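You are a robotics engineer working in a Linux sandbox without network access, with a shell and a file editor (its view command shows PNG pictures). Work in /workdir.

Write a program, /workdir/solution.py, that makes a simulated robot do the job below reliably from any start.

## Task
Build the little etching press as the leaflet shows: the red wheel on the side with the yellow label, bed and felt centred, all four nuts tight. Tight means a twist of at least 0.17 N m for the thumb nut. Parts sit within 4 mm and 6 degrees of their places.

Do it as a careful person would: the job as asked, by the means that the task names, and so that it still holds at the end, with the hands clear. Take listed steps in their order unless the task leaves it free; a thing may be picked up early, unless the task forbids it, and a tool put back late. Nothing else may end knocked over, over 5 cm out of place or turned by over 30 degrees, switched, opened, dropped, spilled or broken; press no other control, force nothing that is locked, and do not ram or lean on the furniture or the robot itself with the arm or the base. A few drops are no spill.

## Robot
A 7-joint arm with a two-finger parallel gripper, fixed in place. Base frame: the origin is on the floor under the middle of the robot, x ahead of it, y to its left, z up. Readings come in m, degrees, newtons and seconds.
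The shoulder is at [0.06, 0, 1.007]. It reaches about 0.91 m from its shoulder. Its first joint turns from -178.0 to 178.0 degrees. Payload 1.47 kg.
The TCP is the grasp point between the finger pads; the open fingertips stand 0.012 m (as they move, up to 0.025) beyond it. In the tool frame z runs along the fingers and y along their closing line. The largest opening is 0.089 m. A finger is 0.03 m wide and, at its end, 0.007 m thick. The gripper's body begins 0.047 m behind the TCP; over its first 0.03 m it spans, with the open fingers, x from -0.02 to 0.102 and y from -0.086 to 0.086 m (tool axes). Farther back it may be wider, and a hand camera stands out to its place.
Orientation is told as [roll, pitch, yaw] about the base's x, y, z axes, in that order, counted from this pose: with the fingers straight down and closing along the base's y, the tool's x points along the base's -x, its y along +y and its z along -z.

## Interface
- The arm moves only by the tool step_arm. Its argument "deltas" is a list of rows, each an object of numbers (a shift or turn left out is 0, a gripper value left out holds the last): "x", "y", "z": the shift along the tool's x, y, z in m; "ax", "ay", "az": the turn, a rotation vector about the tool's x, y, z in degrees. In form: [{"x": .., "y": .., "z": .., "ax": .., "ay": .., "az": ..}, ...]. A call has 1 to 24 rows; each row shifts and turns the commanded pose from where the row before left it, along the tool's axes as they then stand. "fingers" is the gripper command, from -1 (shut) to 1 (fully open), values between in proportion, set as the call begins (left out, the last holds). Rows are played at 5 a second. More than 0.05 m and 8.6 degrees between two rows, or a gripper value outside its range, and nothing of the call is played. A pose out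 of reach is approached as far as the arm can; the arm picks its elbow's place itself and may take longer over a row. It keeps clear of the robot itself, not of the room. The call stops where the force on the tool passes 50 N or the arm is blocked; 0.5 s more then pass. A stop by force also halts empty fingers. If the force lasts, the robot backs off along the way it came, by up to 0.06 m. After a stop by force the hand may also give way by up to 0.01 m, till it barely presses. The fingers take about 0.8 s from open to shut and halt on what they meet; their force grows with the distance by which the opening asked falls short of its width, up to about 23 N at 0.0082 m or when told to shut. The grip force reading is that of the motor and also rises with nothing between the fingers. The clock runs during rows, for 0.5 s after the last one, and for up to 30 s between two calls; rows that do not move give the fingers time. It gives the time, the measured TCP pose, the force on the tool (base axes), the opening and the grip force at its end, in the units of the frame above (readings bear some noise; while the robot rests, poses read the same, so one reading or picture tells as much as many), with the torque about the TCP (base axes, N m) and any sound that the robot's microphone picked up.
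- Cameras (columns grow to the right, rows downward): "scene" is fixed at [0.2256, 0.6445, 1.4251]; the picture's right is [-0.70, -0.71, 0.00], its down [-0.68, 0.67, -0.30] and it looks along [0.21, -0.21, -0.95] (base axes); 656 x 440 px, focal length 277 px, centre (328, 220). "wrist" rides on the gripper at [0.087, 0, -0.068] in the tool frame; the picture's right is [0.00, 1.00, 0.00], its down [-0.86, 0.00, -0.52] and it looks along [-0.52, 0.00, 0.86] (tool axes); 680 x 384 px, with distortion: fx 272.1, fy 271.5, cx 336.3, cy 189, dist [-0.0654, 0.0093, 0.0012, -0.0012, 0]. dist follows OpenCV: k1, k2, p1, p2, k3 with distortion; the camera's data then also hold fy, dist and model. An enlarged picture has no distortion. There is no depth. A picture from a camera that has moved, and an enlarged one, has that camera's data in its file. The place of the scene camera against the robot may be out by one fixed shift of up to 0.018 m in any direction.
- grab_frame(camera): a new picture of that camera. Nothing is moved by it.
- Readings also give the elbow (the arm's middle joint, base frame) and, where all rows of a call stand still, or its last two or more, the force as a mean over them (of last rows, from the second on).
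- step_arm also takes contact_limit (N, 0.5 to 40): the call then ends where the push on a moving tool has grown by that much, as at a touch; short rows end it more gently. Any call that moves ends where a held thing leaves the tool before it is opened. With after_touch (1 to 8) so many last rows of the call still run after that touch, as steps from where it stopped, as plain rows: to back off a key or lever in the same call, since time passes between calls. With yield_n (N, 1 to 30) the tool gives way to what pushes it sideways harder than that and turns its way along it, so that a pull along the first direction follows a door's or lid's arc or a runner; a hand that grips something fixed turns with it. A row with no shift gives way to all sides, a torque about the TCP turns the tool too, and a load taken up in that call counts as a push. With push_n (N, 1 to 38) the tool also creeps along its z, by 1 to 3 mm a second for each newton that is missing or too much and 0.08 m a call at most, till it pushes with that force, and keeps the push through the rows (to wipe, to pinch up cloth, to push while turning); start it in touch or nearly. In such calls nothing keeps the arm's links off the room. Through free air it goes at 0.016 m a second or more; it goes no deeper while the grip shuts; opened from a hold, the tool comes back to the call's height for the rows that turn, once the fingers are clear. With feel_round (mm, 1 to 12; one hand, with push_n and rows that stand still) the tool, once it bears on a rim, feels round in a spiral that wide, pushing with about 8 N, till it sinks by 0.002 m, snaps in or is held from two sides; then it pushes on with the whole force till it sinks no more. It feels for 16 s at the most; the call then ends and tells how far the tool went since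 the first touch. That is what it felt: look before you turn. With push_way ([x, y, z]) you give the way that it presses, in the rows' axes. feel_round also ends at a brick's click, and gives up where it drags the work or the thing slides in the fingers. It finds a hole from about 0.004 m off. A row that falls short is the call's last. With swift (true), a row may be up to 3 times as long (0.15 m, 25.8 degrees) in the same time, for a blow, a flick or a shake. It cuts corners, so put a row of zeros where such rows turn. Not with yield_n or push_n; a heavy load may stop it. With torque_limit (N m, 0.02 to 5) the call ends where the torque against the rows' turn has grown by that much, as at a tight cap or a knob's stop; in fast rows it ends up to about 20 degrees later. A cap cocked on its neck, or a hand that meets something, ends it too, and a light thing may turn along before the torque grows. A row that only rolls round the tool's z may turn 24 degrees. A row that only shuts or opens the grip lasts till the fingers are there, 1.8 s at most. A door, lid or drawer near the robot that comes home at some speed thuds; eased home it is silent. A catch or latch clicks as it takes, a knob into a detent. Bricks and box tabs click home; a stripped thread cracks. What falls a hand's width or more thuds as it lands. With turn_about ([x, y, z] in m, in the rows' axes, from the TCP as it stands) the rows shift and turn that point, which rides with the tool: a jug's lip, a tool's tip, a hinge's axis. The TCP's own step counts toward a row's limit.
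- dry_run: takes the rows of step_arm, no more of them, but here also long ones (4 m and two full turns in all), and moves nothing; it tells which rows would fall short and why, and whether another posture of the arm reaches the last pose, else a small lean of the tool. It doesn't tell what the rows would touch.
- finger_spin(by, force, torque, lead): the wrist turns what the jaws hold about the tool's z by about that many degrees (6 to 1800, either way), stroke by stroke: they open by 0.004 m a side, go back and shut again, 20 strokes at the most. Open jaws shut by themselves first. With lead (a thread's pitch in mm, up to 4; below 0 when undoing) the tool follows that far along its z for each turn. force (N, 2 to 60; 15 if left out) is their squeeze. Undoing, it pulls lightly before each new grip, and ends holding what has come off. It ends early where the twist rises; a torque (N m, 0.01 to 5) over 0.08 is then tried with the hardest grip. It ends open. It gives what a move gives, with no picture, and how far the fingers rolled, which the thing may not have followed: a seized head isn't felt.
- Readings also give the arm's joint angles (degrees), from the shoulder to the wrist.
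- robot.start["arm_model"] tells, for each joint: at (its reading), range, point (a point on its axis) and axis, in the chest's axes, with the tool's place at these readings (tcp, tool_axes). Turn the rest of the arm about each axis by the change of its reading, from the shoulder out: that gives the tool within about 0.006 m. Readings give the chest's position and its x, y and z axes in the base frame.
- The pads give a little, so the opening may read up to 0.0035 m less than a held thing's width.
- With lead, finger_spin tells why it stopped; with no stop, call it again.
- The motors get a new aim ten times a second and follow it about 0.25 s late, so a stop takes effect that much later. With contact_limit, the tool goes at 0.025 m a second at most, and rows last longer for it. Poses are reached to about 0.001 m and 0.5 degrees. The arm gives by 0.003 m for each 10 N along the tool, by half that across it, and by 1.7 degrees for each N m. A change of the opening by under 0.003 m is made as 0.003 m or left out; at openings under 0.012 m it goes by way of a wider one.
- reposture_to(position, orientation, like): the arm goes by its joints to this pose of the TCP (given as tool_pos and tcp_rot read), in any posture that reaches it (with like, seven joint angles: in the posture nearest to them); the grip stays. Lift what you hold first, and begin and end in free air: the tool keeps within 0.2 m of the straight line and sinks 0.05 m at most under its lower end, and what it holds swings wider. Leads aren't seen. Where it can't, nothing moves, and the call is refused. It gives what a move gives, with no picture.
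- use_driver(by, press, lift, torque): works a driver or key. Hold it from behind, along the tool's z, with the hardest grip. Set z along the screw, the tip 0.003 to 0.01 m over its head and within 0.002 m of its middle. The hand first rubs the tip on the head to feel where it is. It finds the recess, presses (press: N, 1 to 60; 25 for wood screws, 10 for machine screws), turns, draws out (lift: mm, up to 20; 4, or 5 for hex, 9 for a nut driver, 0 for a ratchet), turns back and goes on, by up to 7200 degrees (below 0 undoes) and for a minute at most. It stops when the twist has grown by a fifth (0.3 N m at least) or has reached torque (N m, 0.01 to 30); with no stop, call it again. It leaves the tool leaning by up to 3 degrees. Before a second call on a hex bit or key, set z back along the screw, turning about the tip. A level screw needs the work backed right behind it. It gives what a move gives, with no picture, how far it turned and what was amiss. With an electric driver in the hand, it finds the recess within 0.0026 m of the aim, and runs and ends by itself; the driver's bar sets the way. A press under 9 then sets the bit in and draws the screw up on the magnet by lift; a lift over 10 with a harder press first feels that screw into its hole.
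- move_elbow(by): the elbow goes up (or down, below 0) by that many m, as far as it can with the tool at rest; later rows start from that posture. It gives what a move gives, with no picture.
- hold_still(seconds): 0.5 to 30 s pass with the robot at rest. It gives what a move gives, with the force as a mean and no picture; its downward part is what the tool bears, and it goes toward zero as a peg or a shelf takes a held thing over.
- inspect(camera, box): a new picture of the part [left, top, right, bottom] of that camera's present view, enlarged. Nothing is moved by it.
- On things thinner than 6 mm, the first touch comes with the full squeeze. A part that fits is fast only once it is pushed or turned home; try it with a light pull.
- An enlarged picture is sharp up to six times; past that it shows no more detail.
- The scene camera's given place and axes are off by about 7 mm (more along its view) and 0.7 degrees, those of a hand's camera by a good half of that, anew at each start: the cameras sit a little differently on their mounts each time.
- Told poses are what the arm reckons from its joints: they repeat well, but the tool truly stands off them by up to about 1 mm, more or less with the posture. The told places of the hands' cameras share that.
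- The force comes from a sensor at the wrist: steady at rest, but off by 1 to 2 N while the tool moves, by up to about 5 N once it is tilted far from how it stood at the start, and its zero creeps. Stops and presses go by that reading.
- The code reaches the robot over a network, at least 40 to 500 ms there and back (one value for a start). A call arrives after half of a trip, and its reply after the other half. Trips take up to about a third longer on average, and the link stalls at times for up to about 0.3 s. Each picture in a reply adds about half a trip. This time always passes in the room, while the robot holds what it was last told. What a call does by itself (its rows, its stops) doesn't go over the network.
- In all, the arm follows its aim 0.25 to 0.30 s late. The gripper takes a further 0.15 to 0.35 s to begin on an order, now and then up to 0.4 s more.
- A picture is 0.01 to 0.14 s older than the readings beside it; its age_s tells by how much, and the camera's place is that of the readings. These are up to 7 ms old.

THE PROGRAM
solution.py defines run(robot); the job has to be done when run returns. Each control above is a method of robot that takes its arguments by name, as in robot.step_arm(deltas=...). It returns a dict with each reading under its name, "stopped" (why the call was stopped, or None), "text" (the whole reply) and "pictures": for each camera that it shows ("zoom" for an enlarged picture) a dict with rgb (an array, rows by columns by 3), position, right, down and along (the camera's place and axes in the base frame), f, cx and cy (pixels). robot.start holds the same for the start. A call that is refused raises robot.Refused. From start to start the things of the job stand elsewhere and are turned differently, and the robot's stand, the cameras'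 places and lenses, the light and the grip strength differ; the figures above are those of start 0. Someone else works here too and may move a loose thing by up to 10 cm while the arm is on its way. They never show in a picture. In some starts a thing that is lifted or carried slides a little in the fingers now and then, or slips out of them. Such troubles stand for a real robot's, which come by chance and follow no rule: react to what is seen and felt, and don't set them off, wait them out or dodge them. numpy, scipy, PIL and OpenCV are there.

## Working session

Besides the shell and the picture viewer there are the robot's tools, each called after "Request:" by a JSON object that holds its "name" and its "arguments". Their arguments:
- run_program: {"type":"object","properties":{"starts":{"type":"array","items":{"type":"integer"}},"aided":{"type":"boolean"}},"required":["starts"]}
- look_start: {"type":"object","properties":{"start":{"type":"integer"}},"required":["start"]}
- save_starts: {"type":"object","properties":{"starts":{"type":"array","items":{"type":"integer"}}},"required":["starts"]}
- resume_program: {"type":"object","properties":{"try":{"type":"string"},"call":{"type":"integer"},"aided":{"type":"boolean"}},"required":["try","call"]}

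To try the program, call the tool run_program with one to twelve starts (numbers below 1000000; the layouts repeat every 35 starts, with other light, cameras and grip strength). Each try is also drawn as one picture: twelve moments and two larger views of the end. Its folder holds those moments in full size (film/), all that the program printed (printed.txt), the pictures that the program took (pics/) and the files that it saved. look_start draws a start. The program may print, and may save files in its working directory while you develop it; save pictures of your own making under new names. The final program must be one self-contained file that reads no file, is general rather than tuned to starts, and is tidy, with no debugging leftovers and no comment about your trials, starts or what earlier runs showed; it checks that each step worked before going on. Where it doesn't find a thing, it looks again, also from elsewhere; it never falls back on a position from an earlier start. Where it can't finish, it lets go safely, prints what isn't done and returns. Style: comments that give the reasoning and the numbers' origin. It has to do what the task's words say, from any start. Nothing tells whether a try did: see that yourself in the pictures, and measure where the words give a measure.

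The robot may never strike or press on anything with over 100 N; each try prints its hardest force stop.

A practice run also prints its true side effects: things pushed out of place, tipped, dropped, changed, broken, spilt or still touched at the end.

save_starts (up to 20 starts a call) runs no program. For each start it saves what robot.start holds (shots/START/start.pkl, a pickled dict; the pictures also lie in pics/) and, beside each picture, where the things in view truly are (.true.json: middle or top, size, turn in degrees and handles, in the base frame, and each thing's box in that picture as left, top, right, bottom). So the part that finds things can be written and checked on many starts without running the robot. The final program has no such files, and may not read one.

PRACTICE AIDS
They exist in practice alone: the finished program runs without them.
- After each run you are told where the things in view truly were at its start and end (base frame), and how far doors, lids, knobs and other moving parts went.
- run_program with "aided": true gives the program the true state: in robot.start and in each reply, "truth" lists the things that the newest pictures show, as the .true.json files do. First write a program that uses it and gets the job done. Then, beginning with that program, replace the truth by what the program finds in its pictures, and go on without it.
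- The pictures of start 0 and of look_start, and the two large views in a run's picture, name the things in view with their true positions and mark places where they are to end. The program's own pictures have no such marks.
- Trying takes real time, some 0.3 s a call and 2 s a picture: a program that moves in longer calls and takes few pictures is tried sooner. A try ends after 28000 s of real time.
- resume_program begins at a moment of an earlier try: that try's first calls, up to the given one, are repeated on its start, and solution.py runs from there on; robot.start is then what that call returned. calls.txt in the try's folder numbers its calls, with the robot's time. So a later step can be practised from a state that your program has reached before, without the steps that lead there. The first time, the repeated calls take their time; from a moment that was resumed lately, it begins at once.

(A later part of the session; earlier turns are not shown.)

```bash
cd /workdir && cat dev/h_plan.py
```

```text
# ---------------------------------------------------------------------------
# Planning how to take a part and where to put it. Every choice has a cost,
# about 1 for each thing that makes it somewhat less sure.
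# ---------------------------------------------------------------------------
PLAY = 7  # the jaws open by this much more than a part's width
ROOMY = 8  # more clearance than this makes no difference
Move = collections.namedtuple("Move", "cost start grasp width goal lift")


@functools.lru_cache(None)
def jaws_at_work(width):
    """The room that the hand takes up as it opens from that width and shuts again."""
    return Solids([np.vstack(pair) for pair in zip(hand(width).each, hand(width + PLAY).each)])


@functools.lru_cache(None)
def probes(width):
    """The few points of the working hand that are likeliest to touch something."""
    tip, y = fingertip(width), width / 2
    jaws = [box((-13.5, -5, 5, 13.5), (y + 2.2, y + 7.1), [tip]), box((-14.6, 14.6), [y], [tip - 1.5]),
            box((-15.8, 15.8), [y + 7.1 + PLAY / 2], tip - np.array([3, 14, 30])), box((-20, 20), [y + 45], [tip - 47])]
    return np.vstack(mirrored(jaws, Y) + [box((68, 103), (-22, 22), [-50])])


@functools.lru_cache(None)
def grasps(shape):
    """All fair ways to hold the shape: tool poses in its axes, widths and costs.

    A grasp is better the deeper the pads bite, and the less the part's weight, or
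    a push of 2 N at its middle, tries to turn it between them.
    """
    found = []
    for across, width in zip(np.eye(3), shape.widths):
        if not width:
            continue
        points = box(*[[middle] if flat else np.linspace(low + 0.2, high - 0.2, int(min(high - low, 40) * 1.3) | 1)
                       for low, high, middle, flat in zip(shape.low, shape.high, shape.middle, across)])
        # The pads touch where the shape is just that wide.
        touch = [(shape.distance(points + side * (width / 2 - 0.15)) < 0) & (shape.distance(points + side * (width / 2 + 1)) > 0)
                 for side in (across, -across)]
        patch = points[touch[0] & touch[1]]
        centre = (patch.min(0) + patch.max(0)) / 2
        least = min(4, 0.3 * np.sort(np.ptp(patch, axis=0))[1])
        # The hand may also be rolled by half a turn, unless spinning a round shape comes to the same.
        rolls = [(1, 1, 1), (-1, -1, 1)][:2 if shape.axis is None or across @ shape.axis else 1]
        for degrees in np.arange(0, 360, 7.5):
            along = apply(turn(across, degrees), np.roll(across, 1))
            R = np.array([np.cross(across, along), across, along]).T
            x, _, z = ((patch - centre) @ R).T
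            steps = int((np.abs(x).max() + 8) / 2.5)
            for offset in 2.5 * np.arange(-steps, steps + 1):
                under = np.abs(x - offset) < 14.6
                if not under.any():
                    continue
                ends = z[under].min() + np.array([0.9, 1.6, 2.4, 3.4, 4.6, 6, 7.5, 9, 12, 15])
                side, front = 14.6 - np.abs(x[under] - offset), ends[:, None] - z[under]
                corner = 2.6 - np.hypot(2.6 - side, 2.6 - front)  # the pad's corners are rounded
                depth = np.where(np.maximum(side, front) < 2.6, corner, np.minimum(side, front))
                share = (depth > 0) / np.maximum((depth > 0).sum(1, keepdims=True), 1)
                spots = np.c_[x[under], z[under]]
                lever = np.linalg.norm(share @ spots, axis=1)
                spread = np.sqrt(np.maximum(share @ (spots ** 2).sum(1) - lever ** 2, 0))
                bites = depth.max(1)
                costs = (8 / (np.minimum(bites, 9) + 0.5) + 0.15 * (shape.weight + 2) * lever / (spread + 2)
                         + 0.02 * (np.abs(share @ x[under] - offset) + ends - z[under].min()))
                found += [(pose(R * roll, centre + R @ (offset, 0, end + 1.5 - fingertip(width))), width, cost)
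                          for end, cost, bite in zip(ends, costs, bites) if bite > least and cost < 10 for roll in rolls]
    return tuple(np.array(column) for column in zip(*found))


def can_screw(tools):
    """Which grasps hold a nut from above, along its axis."""
    return (tools[:, 2, 2] < -0.9999) & (np.abs(tools[:, :2, 3]).max(1) < 0.5)


def lean_cost(up):
    """The cost of a hand whose fingers point that much upward; -1 is straight down."""
    lean = np.degrees(np.arccos(np.clip(-up, -1, 1)))
    return np.where(lean < 66, lean / 100 + (lean / 42) ** 2, np.inf)


def crowding(room):
    return np.where(room > 0.15, 1.5 / (np.maximum(room, 0) + 0.3), np.inf)


def squared(shape, T):
    """The pose of a round shape, turned about its axis till the jaws can close level on it."""
    if shape.axis is None:
        return T
    across = np.eye(3)[np.flatnonzero(shape.widths)[0]]
    up = T[2, :3]
    return T @ turn(shape.axis, np.degrees(np.arctan2(-across @ up, np.cross(shape.axis, across) @ up)))


def alike(shape, T):
    """All poses in which the shape looks as it does at T."""
    return (T @ shape.twins[:, None] @ shape.spins).reshape(-1, 4, 4)


def lying(shape, down):
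    """Poses in which the shape stands on z = 0 so that it comes to rest with that direction down.

    To turn a part over, the hand has to lean so far that it helps to set the part
    down on an edge, from which it settles by itself.
    """
    level, found = aligning(down, -Z), []
    for axis, lean in [(X, 0)] + [(axis, 22) for axis in (X, -X, Y, -Y)]:
        T = turn(axis, lean) @ level @ shift(*-shape.middle)
        corners = apply(T, shape.corners)
        edge = corners[corners[:, 2].argmin()]
        if not lean or (edge @ np.cross(axis, Z) > 2 and shape.radius < 25):
            found += [turn(Z, a) @ shift(z=-edge[2]) @ T for a in range(0, 360, 30)]
    return np.array(found)


class Planner:
    def __init__(self, arm, world):
        self.arm, self.world = arm, world

    def rough_costs(self, tools, widths, part):
        """For many poses of the working hand, a lower bound of the cost; and the part of it that is exact."""
        world, flat = self.world, tools.reshape(-1, 4, 4)
        widths = np.repeat(widths, tools.shape[1])
        posture, room = lean_cost(flat[:, 2, 2]), np.zeros(len(flat))
        for width in np.unique(widths):
            index = np.flatnonzero((widths == width) & np.isfinite(posture))
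            points = probes(width) @ flat[index, :3, :3].transpose(0, 2, 1) + flat[index, None, :3, 3]
            least = np.minimum(points[..., 2].min(1, initial=np.inf) - world.bench, ROOMY)
            for shape, T in world.things(part):
                near = (least > 0) & (np.linalg.norm(flat[index, :3, 3] - apply(T, shape.middle), axis=1) < shape.radius + 130)
                distance = shape.distance(apply(inv(T), points[near].reshape(-1, 3)), ROOMY)
                least[near] = np.minimum(least[near], distance.reshape(-1, points.shape[1]).min(1))
            room[index] = least
        index = np.flatnonzero(np.isfinite(crowding(room)))
        # The hand comes and goes from above, where the arm's reach is shorter.
        above = flat[index]
        above[:, 2, 3] = np.maximum(above[:, 2, 3], world.bench + 165)
        posture[index] += 2 * np.maximum(self.arm.strain(flat[index]), self.arm.strain(above)) ** 2
        for T in world.blocked:
            alike_turned = np.einsum("nij,ij->n", flat[:, :3, :3], T[:3, :3]) > 2.93  # within 15 degrees
            posture += 2 * (alike_turned & (np.linalg.norm(flat[:, :3, 3] - T[:3, 3], axis=1) < 25))
        return (posture + crowding(room)).reshape(tools.shape[:2]), posture.reshape(tools.shape[:2])

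    def release(self, tool, width, part, drop):
        """The least cost, and the height for it, of working the jaws up to drop mm over that pose."""
        best = np.inf, 0
        for lift in range(drop + 1):
            if 0.12 * lift + crowding(ROOMY) < best[0]:
                room = self.world.room(jaws_at_work(width), shift(z=lift) @ tool, ROOMY, part)
                best = min(best, (0.12 * lift + crowding(room), lift))
        return best

    def cheapest(self, poses, bounds, postures, grasp, width, part, drop):
        """The cost, the pose and the lift that are best for this grasp among the part's poses."""
        best = np.inf, None, 0
        for k in np.argsort(bounds)[:6]:
            if bounds[k] < best[0]:
                cost, lift = self.release(poses[k] @ grasp, width, part, drop)
                if cost + postures[k] < best[0]:
                    best = cost + postures[k], poses[k], lift
        return best

    def plan(self, part, goals, drop, screw=False):
        """The best Move that takes the part to one of the goals, or None.

        Grasps are tried in the order of their lower bounds, till none can do better. The
        fingers come down by touch, so a grasp may reach 1 mm into what the part lies on.
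        """
        shape, held = part.shape, part is self.world.load
        if held:
            tools, widths, costs, starts = inv(part.pose)[None], np.array([part.width]), np.zeros(1), goals[:0]
        else:
            tools, widths, costs = grasps(shape)
            starts = squared(shape, part.pose) @ shape.spins
            costs = np.where(can_screw(tools) | (not screw), costs, np.inf)
        bounds = costs + sum(lean_cost((poses[:, 2, :3] @ tools[:, :3, 2].T).min(0)) + crowding(ROOMY)
                             for poses in (starts, goals) if len(poses))
        order, best = np.argsort(bounds), Move(np.inf, *[None] * 5)
        for batch in np.array_split(order, len(order) * (len(starts) + len(goals)) // 8000 + 1):
            batch = batch[bounds[batch] < best.cost]
            if not len(batch):
                break
            put, put_posture = self.rough_costs(shift(z=drop) @ goals @ tools[batch, None], widths[batch], part)
            fit_to_put = np.isfinite(put.min(1))
            batch, put, put_posture = batch[fit_to_put], put[fit_to_put], put_posture[fit_to_put]
            take, take_posture = self.rough_costs(shift(z=1) @ starts @ tools[batch, None], widths[batch], part)
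            totals = costs[batch] + put.min(1) + (0 if held else take.min(1))
            for k in np.argsort(totals)[:60]:
                if totals[k] > best.cost - 0.05 or np.isinf(totals[k]):
                    break
                grasp, width = tools[batch[k]], widths[batch[k]]
                if not held and clearance(hand(width + PLAY), grasp, [(shape, np.eye(4))], ROOMY) < 2.5:
                    continue
                first, start, _ = (0, None, 0) if held else self.cheapest(starts, take[k], take_posture[k], grasp, width, part, 1)
                if costs[batch[k]] + first + put[k].min() < best.cost:
                    second, goal, lift = self.cheapest(goals, put[k], put_posture[k], grasp, width, part, drop)
                    if costs[batch[k]] + first + second < best.cost:
                        best = Move(costs[batch[k]] + first + second, start, grasp, width, goal, lift)
        return best if np.isfinite(best.cost) else None

    def to_seat(self, part, seat):
        return self.plan(part, alike(part.shape, self.world.frame @ seat.pose), seat.drop, part.shape is NUT)

    def free_spots(self, part):
        """Three places with room all round, on the fittings board or else on the bare bench; the best first."""
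        world, radius = self.world, part.shape.radius
        (left, near, _), (right, _, _) = world.top.min(0) + radius + 30, world.top.max(0) - radius - 30
        levels = [apply(world.fixtures[FITTINGS_BOARD].pose, box(range(-80, 81, 5), range(-75, 76, 5), [BOARD_Z])),
                  apply(world.fixtures[LEAFLET].pose, box(np.arange(left, right, 8), np.arange(near, 0, 8), [0]))]
        points = np.vstack([apply(T, shape.cloud) for shape, T in world.things(part)])
        room = np.concatenate([KDTree(points[np.abs(points[:, 2] - spots[0, 2] - 78) < 75, :2]).query(spots[:, :2])[0]
                               for spots in levels]) - radius
        spots = np.vstack(levels)
        # The arm is most at ease about half a metre from its shoulder.
        merit = (np.minimum(room, 45) + 2 * (spots[:, 2] - world.bench)
                 - 0.15 * np.abs(np.linalg.norm((spots - self.arm.shoulder)[:, :2], axis=1) - 500))
        merit[room < 5] = -np.inf
        for _ in range(3):
            if np.isfinite(merit.max()):
                spot = spots[merit.argmax()]
                merit[np.linalg.norm(spots - spot, axis=1) < 40] = -np.inf
                yield spot

    def aside(self, part):
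        """A Move that puts the part down where it is easy to take, the right way up if that can be done."""
        shape, world = part.shape, self.world
        board, homes = HOMES.get(shape, (None, ()))
        choices = [alike(shape, T) for home in homes
                   if clearance(shape, T := world.fixtures[board].pose @ shift(*home), world.loose(part), 5) > 4]
        spots = list(self.free_spots(part))
        for rests in (shape.rests[:1], shape.rests[1:-1], shape.rests[1:][-1:]):
            if len(rests):
                choices += [shift(*spot) @ np.vstack([lying(shape, down) for down in rests]) for spot in spots]
        return next((move for goals in choices if (move := self.plan(part, goals, 4))), None)
```

```bash
cd /workdir && cat dev/i_fit.py
```

```text
# ---------------------------------------------------------------------------
# Taking, placing and screwing
# ---------------------------------------------------------------------------
TOUCH, FIRM = 3.5, 8  # N: above the 2 N by which a moving tool's reading errs; well under what the pads hold
THREAD = 6  # mm from where a nut meets its thread to where it sits
TWIST = 0.24  # N m: the 0.17 asked for, with a margin for the reading's noise


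class Fitter:
    """Carries out Moves, by sight as far as it goes and then by touch."""

    def __init__(self, scout, planner):
        self.scout, self.planner = scout, planner
        self.pilot, self.arm, self.world = scout.pilot, scout.arm, scout.world

    def grip(self, part, move):
        """Shut the jaws on the part. It is looked at once more on the way, since it may have been moved."""
        arm, world, shape = self.arm, self.world, part.shape
        arm.fingers(move.width + PLAY)
        self.pilot.travel(move.start @ move.grasp @ shift(z=-55))
        view, others = arm.picture_of(apply(move.start, shape.corners), 1.4), world.things(part)
        # One view leaves the height open, so that is kept as it was measured.
        T = fit(shape, move.start, [view], (2, 1.5, 1, 0.7, 0.5), others, stiffness([1, 1, 0.05, 0.02, 0.02, 1]))
        if len(shown_edges(shape, T, view, others)) > 30 and match(shape, T, [view], others) < 0.4 * part.score:
            raise Mishap(f"the {shape.name} has been moved", part.middle)
        tool = T @ move.grasp
        arm.play([tool @ shift(z=-50)], stride=10, settle=0)
        if arm.play([tool @ shift(z=-10)], stride=4, settle=0, contact_limit=TOUCH + 1):
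            arm.play([tool], stride=1.5, contact_limit=TOUCH)
        short = (inv(arm.tool) @ tool)[2, 3]
        if short > 2.5:
            world.blocked.append(tool)
            raise Mishap(f"the fingers met something beside the {shape.name}", part.middle)
        if arm.stopped:  # the fingertips reach farther as they shut
            arm.play([arm.aim @ shift(z=fingertip(move.width + PLAY) - fingertip(move.width) - 0.4)], settle=0)
        arm.fingers(move.width - 9)
        if not -3.5 < arm.opening - move.width < 1.5:
            arm.fingers(max(arm.opening, move.width) + PLAY)
            raise Mishap(f"the jaws did not get the {shape.name}", part.middle)
        world.parts.remove(part)
        world.load, part.width = part, move.width
        part.pose = shift(z=(inv(arm.tool) @ tool)[2, 3]) @ inv(move.grasp)

    def lift(self):
        """Take the load straight up till it is clear of what is round it."""
        arm = self.arm
        if not arm.play([self.pilot.hover(shift(z=12) @ arm.aim, 6)], stride=4, contact_limit=15):
            self.pilot.check_load()
            raise Mishap(f"the {self.world.load.shape.name} is caught on something", arm.tool[:3, 3])

    def look_at_load(self, goal, sure):
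        """See how the load now sits in the jaws; return the goal as the same picture shows it.

        From one side, a shift along the line of sight hardly shows. So unless there is
        reason for doubt, the part is taken to have slid along the fingers, if at all.
        """
        arm, world, part = self.arm, self.world, self.world.load
        shape, frame = part.shape, world.frame
        corners = apply(arm.tool @ part.pose, box(*zip(shape.low - 6, shape.high + 6)))
        seated = np.abs(apply(inv(frame), goal[:3, 3])[:2]).max() < 45
        if seated:
            y = apply(inv(frame), goal[:3, 3])[1]
            corners = np.vstack([corners, apply(frame, box((-38, 38), (y - 10, y + 10), (80, STUD_Z)))])
        view = arm.picture_of(corners, 1.1)
        view.blockers = [(hand(part.width, False), view.tool)]
        others, expected = world.things(), view.tool @ part.pose

        def refined(T, across):
            T = fit(shape, T, [view], (1.5, 1, 0.7, 0.5, 0.4), others, stiffness([across, 0.1, 2, 0.5, 4, 0.2], view.tool))
            return match(shape, T, [view], others), T

        score, T = refined(expected, 0.15 if sure else 1)
        poses = scattered(shape, expected[None], 1500, 4, np.degrees(4 / shape.radius) + 3, PINCHED, view.tool)
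        slid = refined(best_fit(shape, poses, [view], 1.5, others, ways=PINCHED, axes=view.tool)[1], 1)
        if slid[0] > 1.15 * score + 0.03:
            score, T = slid
        part.pose = inv(view.tool) @ T
        if not seated:
            return goal
        others = world.things(world.fixtures[FRAME]) + [(shape, T)]
        seen = fit(FRAME, frame, [view], (1.5, 1, 0.7, 0.5), others, stiffness([0.5, 0.5, 0.02, 0.01, 0.01, 0.2]))
        if len(shown_edges(FRAME, seen, view, others)) > 100 and agreement(FRAME, seen, [view], others) < 0.15:
            raise Mishap("the frame has moved", frame[:3, 3])
        return seen @ inv(frame) @ goal

    def lower(self, tool, beyond):
        """Go straight down to that pose, or up to beyond mm past it. Returns by how many mm it fell short.

        After a touch the hand feels its way in small steps, giving way to what pushes
        it aside, so that a chamfer can lead the part in without force.
        """
        arm = self.arm
        arm.pause()
        force, moment, feeling = arm.force, arm.moment, 0
        for _ in range(40):
            left, push = arm.tool[2, 3] - tool[2, 3], arm.force - force
            if not feeling:
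                if arm.play([shift(z=tool[2, 3] - beyond - arm.aim[2, 3]) @ arm.aim], stride=1.5, contact_limit=TOUCH):
                    break
                feeling = 3
            elif left < 0.7 or push[2] > FIRM:
                break
            else:
                # The arm gives by 0.15 mm for each N across the tool, and by 1.7 degrees for each N m.
                aside = np.clip(0.2 * push[:2], -0.7, 0.7) * (np.hypot(*push[:2]) > 0.8)
                twist = np.radians(np.clip(2.5 * (arm.moment - moment)[2], -0.5, 0.5))
                arm.play([nudged(arm.aim, np.r_[aside, -0.8, 0, 0, twist])], settle=3, contact_limit=2 * FIRM)
                feeling = 3 if (arm.force - force)[2] > 1.5 else feeling - 1
            self.pilot.check_load()
        left, push = arm.tool[2, 3] - tool[2, 3], arm.force - force
        if push[2] > 3:  # ease off, so that nothing springs when the jaws open
            arm.play([shift(*0.15 * push[:2], 0.3 * (push[2] - 1.5)) @ arm.aim])
        return left

    def place(self, move, seat=None):
        """Bring the load to the move's goal, and lower it there. False if that did not work out."""
        arm, part = self.arm, self.world.load
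        above, drop = (THREAD if seat and seat.shape is NUT else 0), (seat.drop if seat else 6)
        for attempt, aside in enumerate((0, 0, 1.2, -1.2)):
            self.pilot.travel(self.pilot.hover(shift(z=above) @ move.goal @ inv(part.pose), 5))
            goal = self.look_at_load(move.goal, attempt == 0)
            tool = shift(z=above) @ goal @ inv(part.pose)
            if above:
                # The wrist has to spin the nut about its own axis, so it must stand upright.
                if angle(tool[:3, 2], -Z) > 5 or np.abs(part.pose[:2, 3]).max() > 3:
                    return False
                tool = about(goal[:3, 3] + above * Z, aligning(tool[:3, 2], -Z)) @ tool
            cost, lift = self.planner.release(tool, part.width, None, drop) if not above else (0, 0)
            if np.isinf(cost + self.arm.strain(tool[None])[0]):
                return False
            tool = shift(*aside * unit(np.cross(tool[:3, 1], Z))[:2], lift) @ tool
            self.pilot.go([shift(z=max(0, arm.aim[2, 3] - tool[2, 3])) @ tool], 4)
            start = arm.aim
            if self.lower(tool, 0 if lift else 1.5) < (1.2 if above else 2.5):
                return True
            arm.play([shift(z=start[2, 3] - arm.aim[2, 3]) @ arm.aim], stride=4, contact_limit=15)
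            self.pilot.check_load()
        return False

    def let_go(self, rest=None):
        """Open the jaws and draw back. The part should then settle into the pose rest."""
        arm, world, part = self.arm, self.world, self.world.load
        part.pose = arm.tool @ part.pose if rest is None else rest
        world.parts.append(part)
        world.load = None
        arm.fingers(part.width + PLAY)
        self.pilot.withdraw()

    def screw(self, seat):
        """Run the nut down its stud and tighten it.

        The first turn lets the thread take. From then on the hand stands over the stud,
        and is put back there between calls, since it creeps sideways and down as it works.
        """
        arm, nut, goal = self.arm, self.world.load, self.world.frame @ seat.pose
        for degrees in (360, 1800, 1800, 1800, 1800):
            arm.spin(by=degrees, force=15, torque=TWIST, lead=1.0)
            nut.tight = "torque asked for" in arm.stopped
            if arm.stopped:
                break
            upright = about(arm.tool[:3, 3], aligning(arm.tool[:3, 2], -Z)) @ arm.tool
            upright[:3, 3] = *goal[:2, 3], max(upright[2, 3], (goal @ inv(nut.pose))[2, 3] + 1.5)
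            arm.play([upright], stride=2, contact_limit=FIRM)
        self.let_go(goal if nut.tight else shift(z=3) @ goal)


# ---------------------------------------------------------------------------
# The job
# ---------------------------------------------------------------------------
class Builder:
    def __init__(self, robot):
        self.arm, self.world = Arm(robot), World()
        self.pilot = Pilot(self.arm, self.world)
        self.scout, self.planner = Scout(self.pilot), Planner(self.arm, self.world)
        self.fitter = Fitter(self.scout, self.planner)
        self.tries = collections.Counter()
        self.doubt = False  # whether the bed or the felt may have been shifted since they were last seen
        self.faults = set()

    def open_seats(self):
        return [seat for seat in SEATS if not any(part.seat is seat for part in self.world.parts)]

    def sits(self, part, seat, share):
        """Whether the part is in its place, using that share of the 4 mm and 6 degrees allowed."""
        distance, degrees = part.offset(self.world.frame @ seat.pose)
        return distance < 4 * share and degrees < 6 * share and (part.tight or part.shape is not NUT)

    def set_down(self):
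        """Put the load down out of the way."""
        part = self.world.load
        move = self.planner.aside(part)
        if not move or not self.fitter.place(move):
            raise Mishap(f"no place was found for the {part.shape.name}", self.arm.tool[:3, 3])
        self.fitter.let_go(levelled(part.shape, move.goal))

    def take(self, part, move):
        self.fitter.grip(part, move)
        self.fitter.lift()

    def clear_away(self, part, depth=0):
        """Move the part to where it is easy to take; or first move what is in its way."""
        other = self.world.over(*part, part)
        if not other and (move := self.planner.aside(part)):
            self.take(part, move)
            if self.fitter.place(move):
                self.fitter.let_go(levelled(part.shape, move.goal))
            else:
                self.set_down()
            return
        near = [other] if other else [p for p in self.world.loose(part) if clearance(*part, [p], 40) < 40]
        if not near or depth > (4 if other else 1):
            raise Mishap(f"no way was found to take the {part.shape.name}", part.middle)
        other = min(near, key=lambda p: clearance(*part, [p], 40) + 20 * p.tries)
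        other.tries += 1
        self.scout.examine(other)
        self.clear_away(other, depth + 1)

    def advance(self, seat):
        """Do the next thing toward filling the seat."""
        world, scout = self.world, self.scout
        goal = world.frame @ seat.pose
        parts = [part for part in world.loose() if part.shape is seat.shape]
        if not parts:
            if self.tries[seat] % 3 == 0:  # what a poor view has refuted gets another chance
                scout.refuted.clear()
            raise Mishap(f"a {seat.shape.name} is missing", world.frame[:3, 3] if self.tries[seat] % 3 == 2 else None)
        part = min(parts, key=lambda p: (p.offset(goal)[0] > 12) * (1000 + 100 * p.tries) + p.offset(goal)[0])
        scout.examine(part)
        # At first the part has to be well inside what is allowed, since the measure may be 1 mm off.
        if self.sits(part, seat, min(0.6 + 0.04 * part.tries, 0.9)):
            part.seat = seat
            self.doubt = seat.shape is ROLLER or seat is SEATS[-1]
            return
        part.tries += 1
        if part.tries % 5 == 0:
            scout.refute(part)
            raise Mishap(f"what was taken for the {part.shape.name} may be something else")
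        goal = world.frame @ seat.pose
        if stray := world.over(seat.shape, goal, part):
            scout.examine(stray)
            return self.clear_away(stray)
        move = None if world.over(*part, part) else self.planner.to_seat(part, seat)
        if not move:
            return self.clear_away(part)
        self.fitter.grip(part, move)
        x, y, z = apply(inv(goal), move.start[:3, 3])
        if not (seat.shape is NUT and np.hypot(x, y) < 2 and z < THREAD + 1):  # else it is on its thread already
            self.fitter.lift()
            if not self.fitter.place(move, seat):
                self.set_down()
                raise Mishap(f"the {part.shape.name} would not go in", goal[:3, 3])
        if seat.shape is NUT:
            self.fitter.screw(seat)
        else:
            self.fitter.let_go(move.goal)

    def recheck(self):
        """Look whether the bed and the felt, which lie loose, are still centred.

        If one is not, it has to be done again, with all that lies on it.
        """
        seated = sorted((part for part in self.world.parts if part.seat), key=lambda part: SEATS.index(part.seat))
        slabs = [part for part in seated if part.shape in (BED, FELT)]
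        if slabs:
            self.scout.follow_slabs(slabs)
        shifted = next((slab for slab in slabs if not self.sits(slab, slab.seat, 0.9)), None)
        if shifted and any(part.tight for part in seated):
            self.faults.add(f"centring the {shifted.shape.name}")
        elif shifted:
            for part in seated[seated.index(shifted):]:
                part.seat = None
        self.doubt = False

    def recover(self, mishap):
        """Free the hand, and look again where things went wrong, or everywhere."""
        world, scout = self.world, self.scout
        with contextlib.suppress(Mishap):
            self.pilot.check_load()
        if world.load:
            self.arm.play([self.pilot.hover(self.arm.aim, 12)], stride=4, contact_limit=15)
        else:
            self.pilot.withdraw()
        if FITTINGS_BOARD not in world.fixtures:
            return scout.survey()
        if mishap.spot is None:
            scout.update(scout.bench_views(vary=1))
        else:
            scout.update(scout.views_round(mishap.spot))
            self.doubt |= bool(np.linalg.norm((mishap.spot - world.frame[:3, 3])[:2]) < 140)
        if world.load:
            self.set_down()

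    def build(self):
        """Fill the seats in their order, giving each up to 20 tries."""
        mishap = None
        while (seats := self.open_seats()) or self.doubt:
            seat = seats[0] if seats else None
            self.tries[seat] += 1
            if self.tries[seat] > 20:
                return
            try:
                if mishap:
                    self.recover(mishap)
                elif FITTINGS_BOARD not in self.world.fixtures:
                    self.scout.survey()
                mishap = None
                if self.doubt:
                    self.recheck()
                if seats := self.open_seats():
                    self.advance(seats[0])
            except Mishap as new:
                print(f"Looking again: {new}.")
                mishap = new

    def finish(self):
        """Leave the hand empty and well clear."""
        arm, world = self.arm, self.world
        with contextlib.suppress(Mishap):
            if world.load:
                self.set_down()
        with contextlib.suppress(Mishap):
            if world.load:  # then it goes down on whatever lies under the hand
                self.fitter.lower(shift(z=world.bench - arm.aim[2, 3]) @ arm.aim, 0)
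                self.fitter.let_go()
        with contextlib.suppress(Mishap):
            self.pilot.withdraw()
            arm.play([self.pilot.lifted(arm.aim, STUD_Z + 50)], stride=10, contact_limit=FIRM)


def run(robot):
    builder = Builder(robot)
    try:
        builder.build()
    finally:
        builder.finish()
    left = [f"fitting a {seat.shape.name}" for seat in builder.open_seats()] + sorted(builder.faults)
    print("Not done: " + ", ".join(left) + "." if left else "The press is built.")
```

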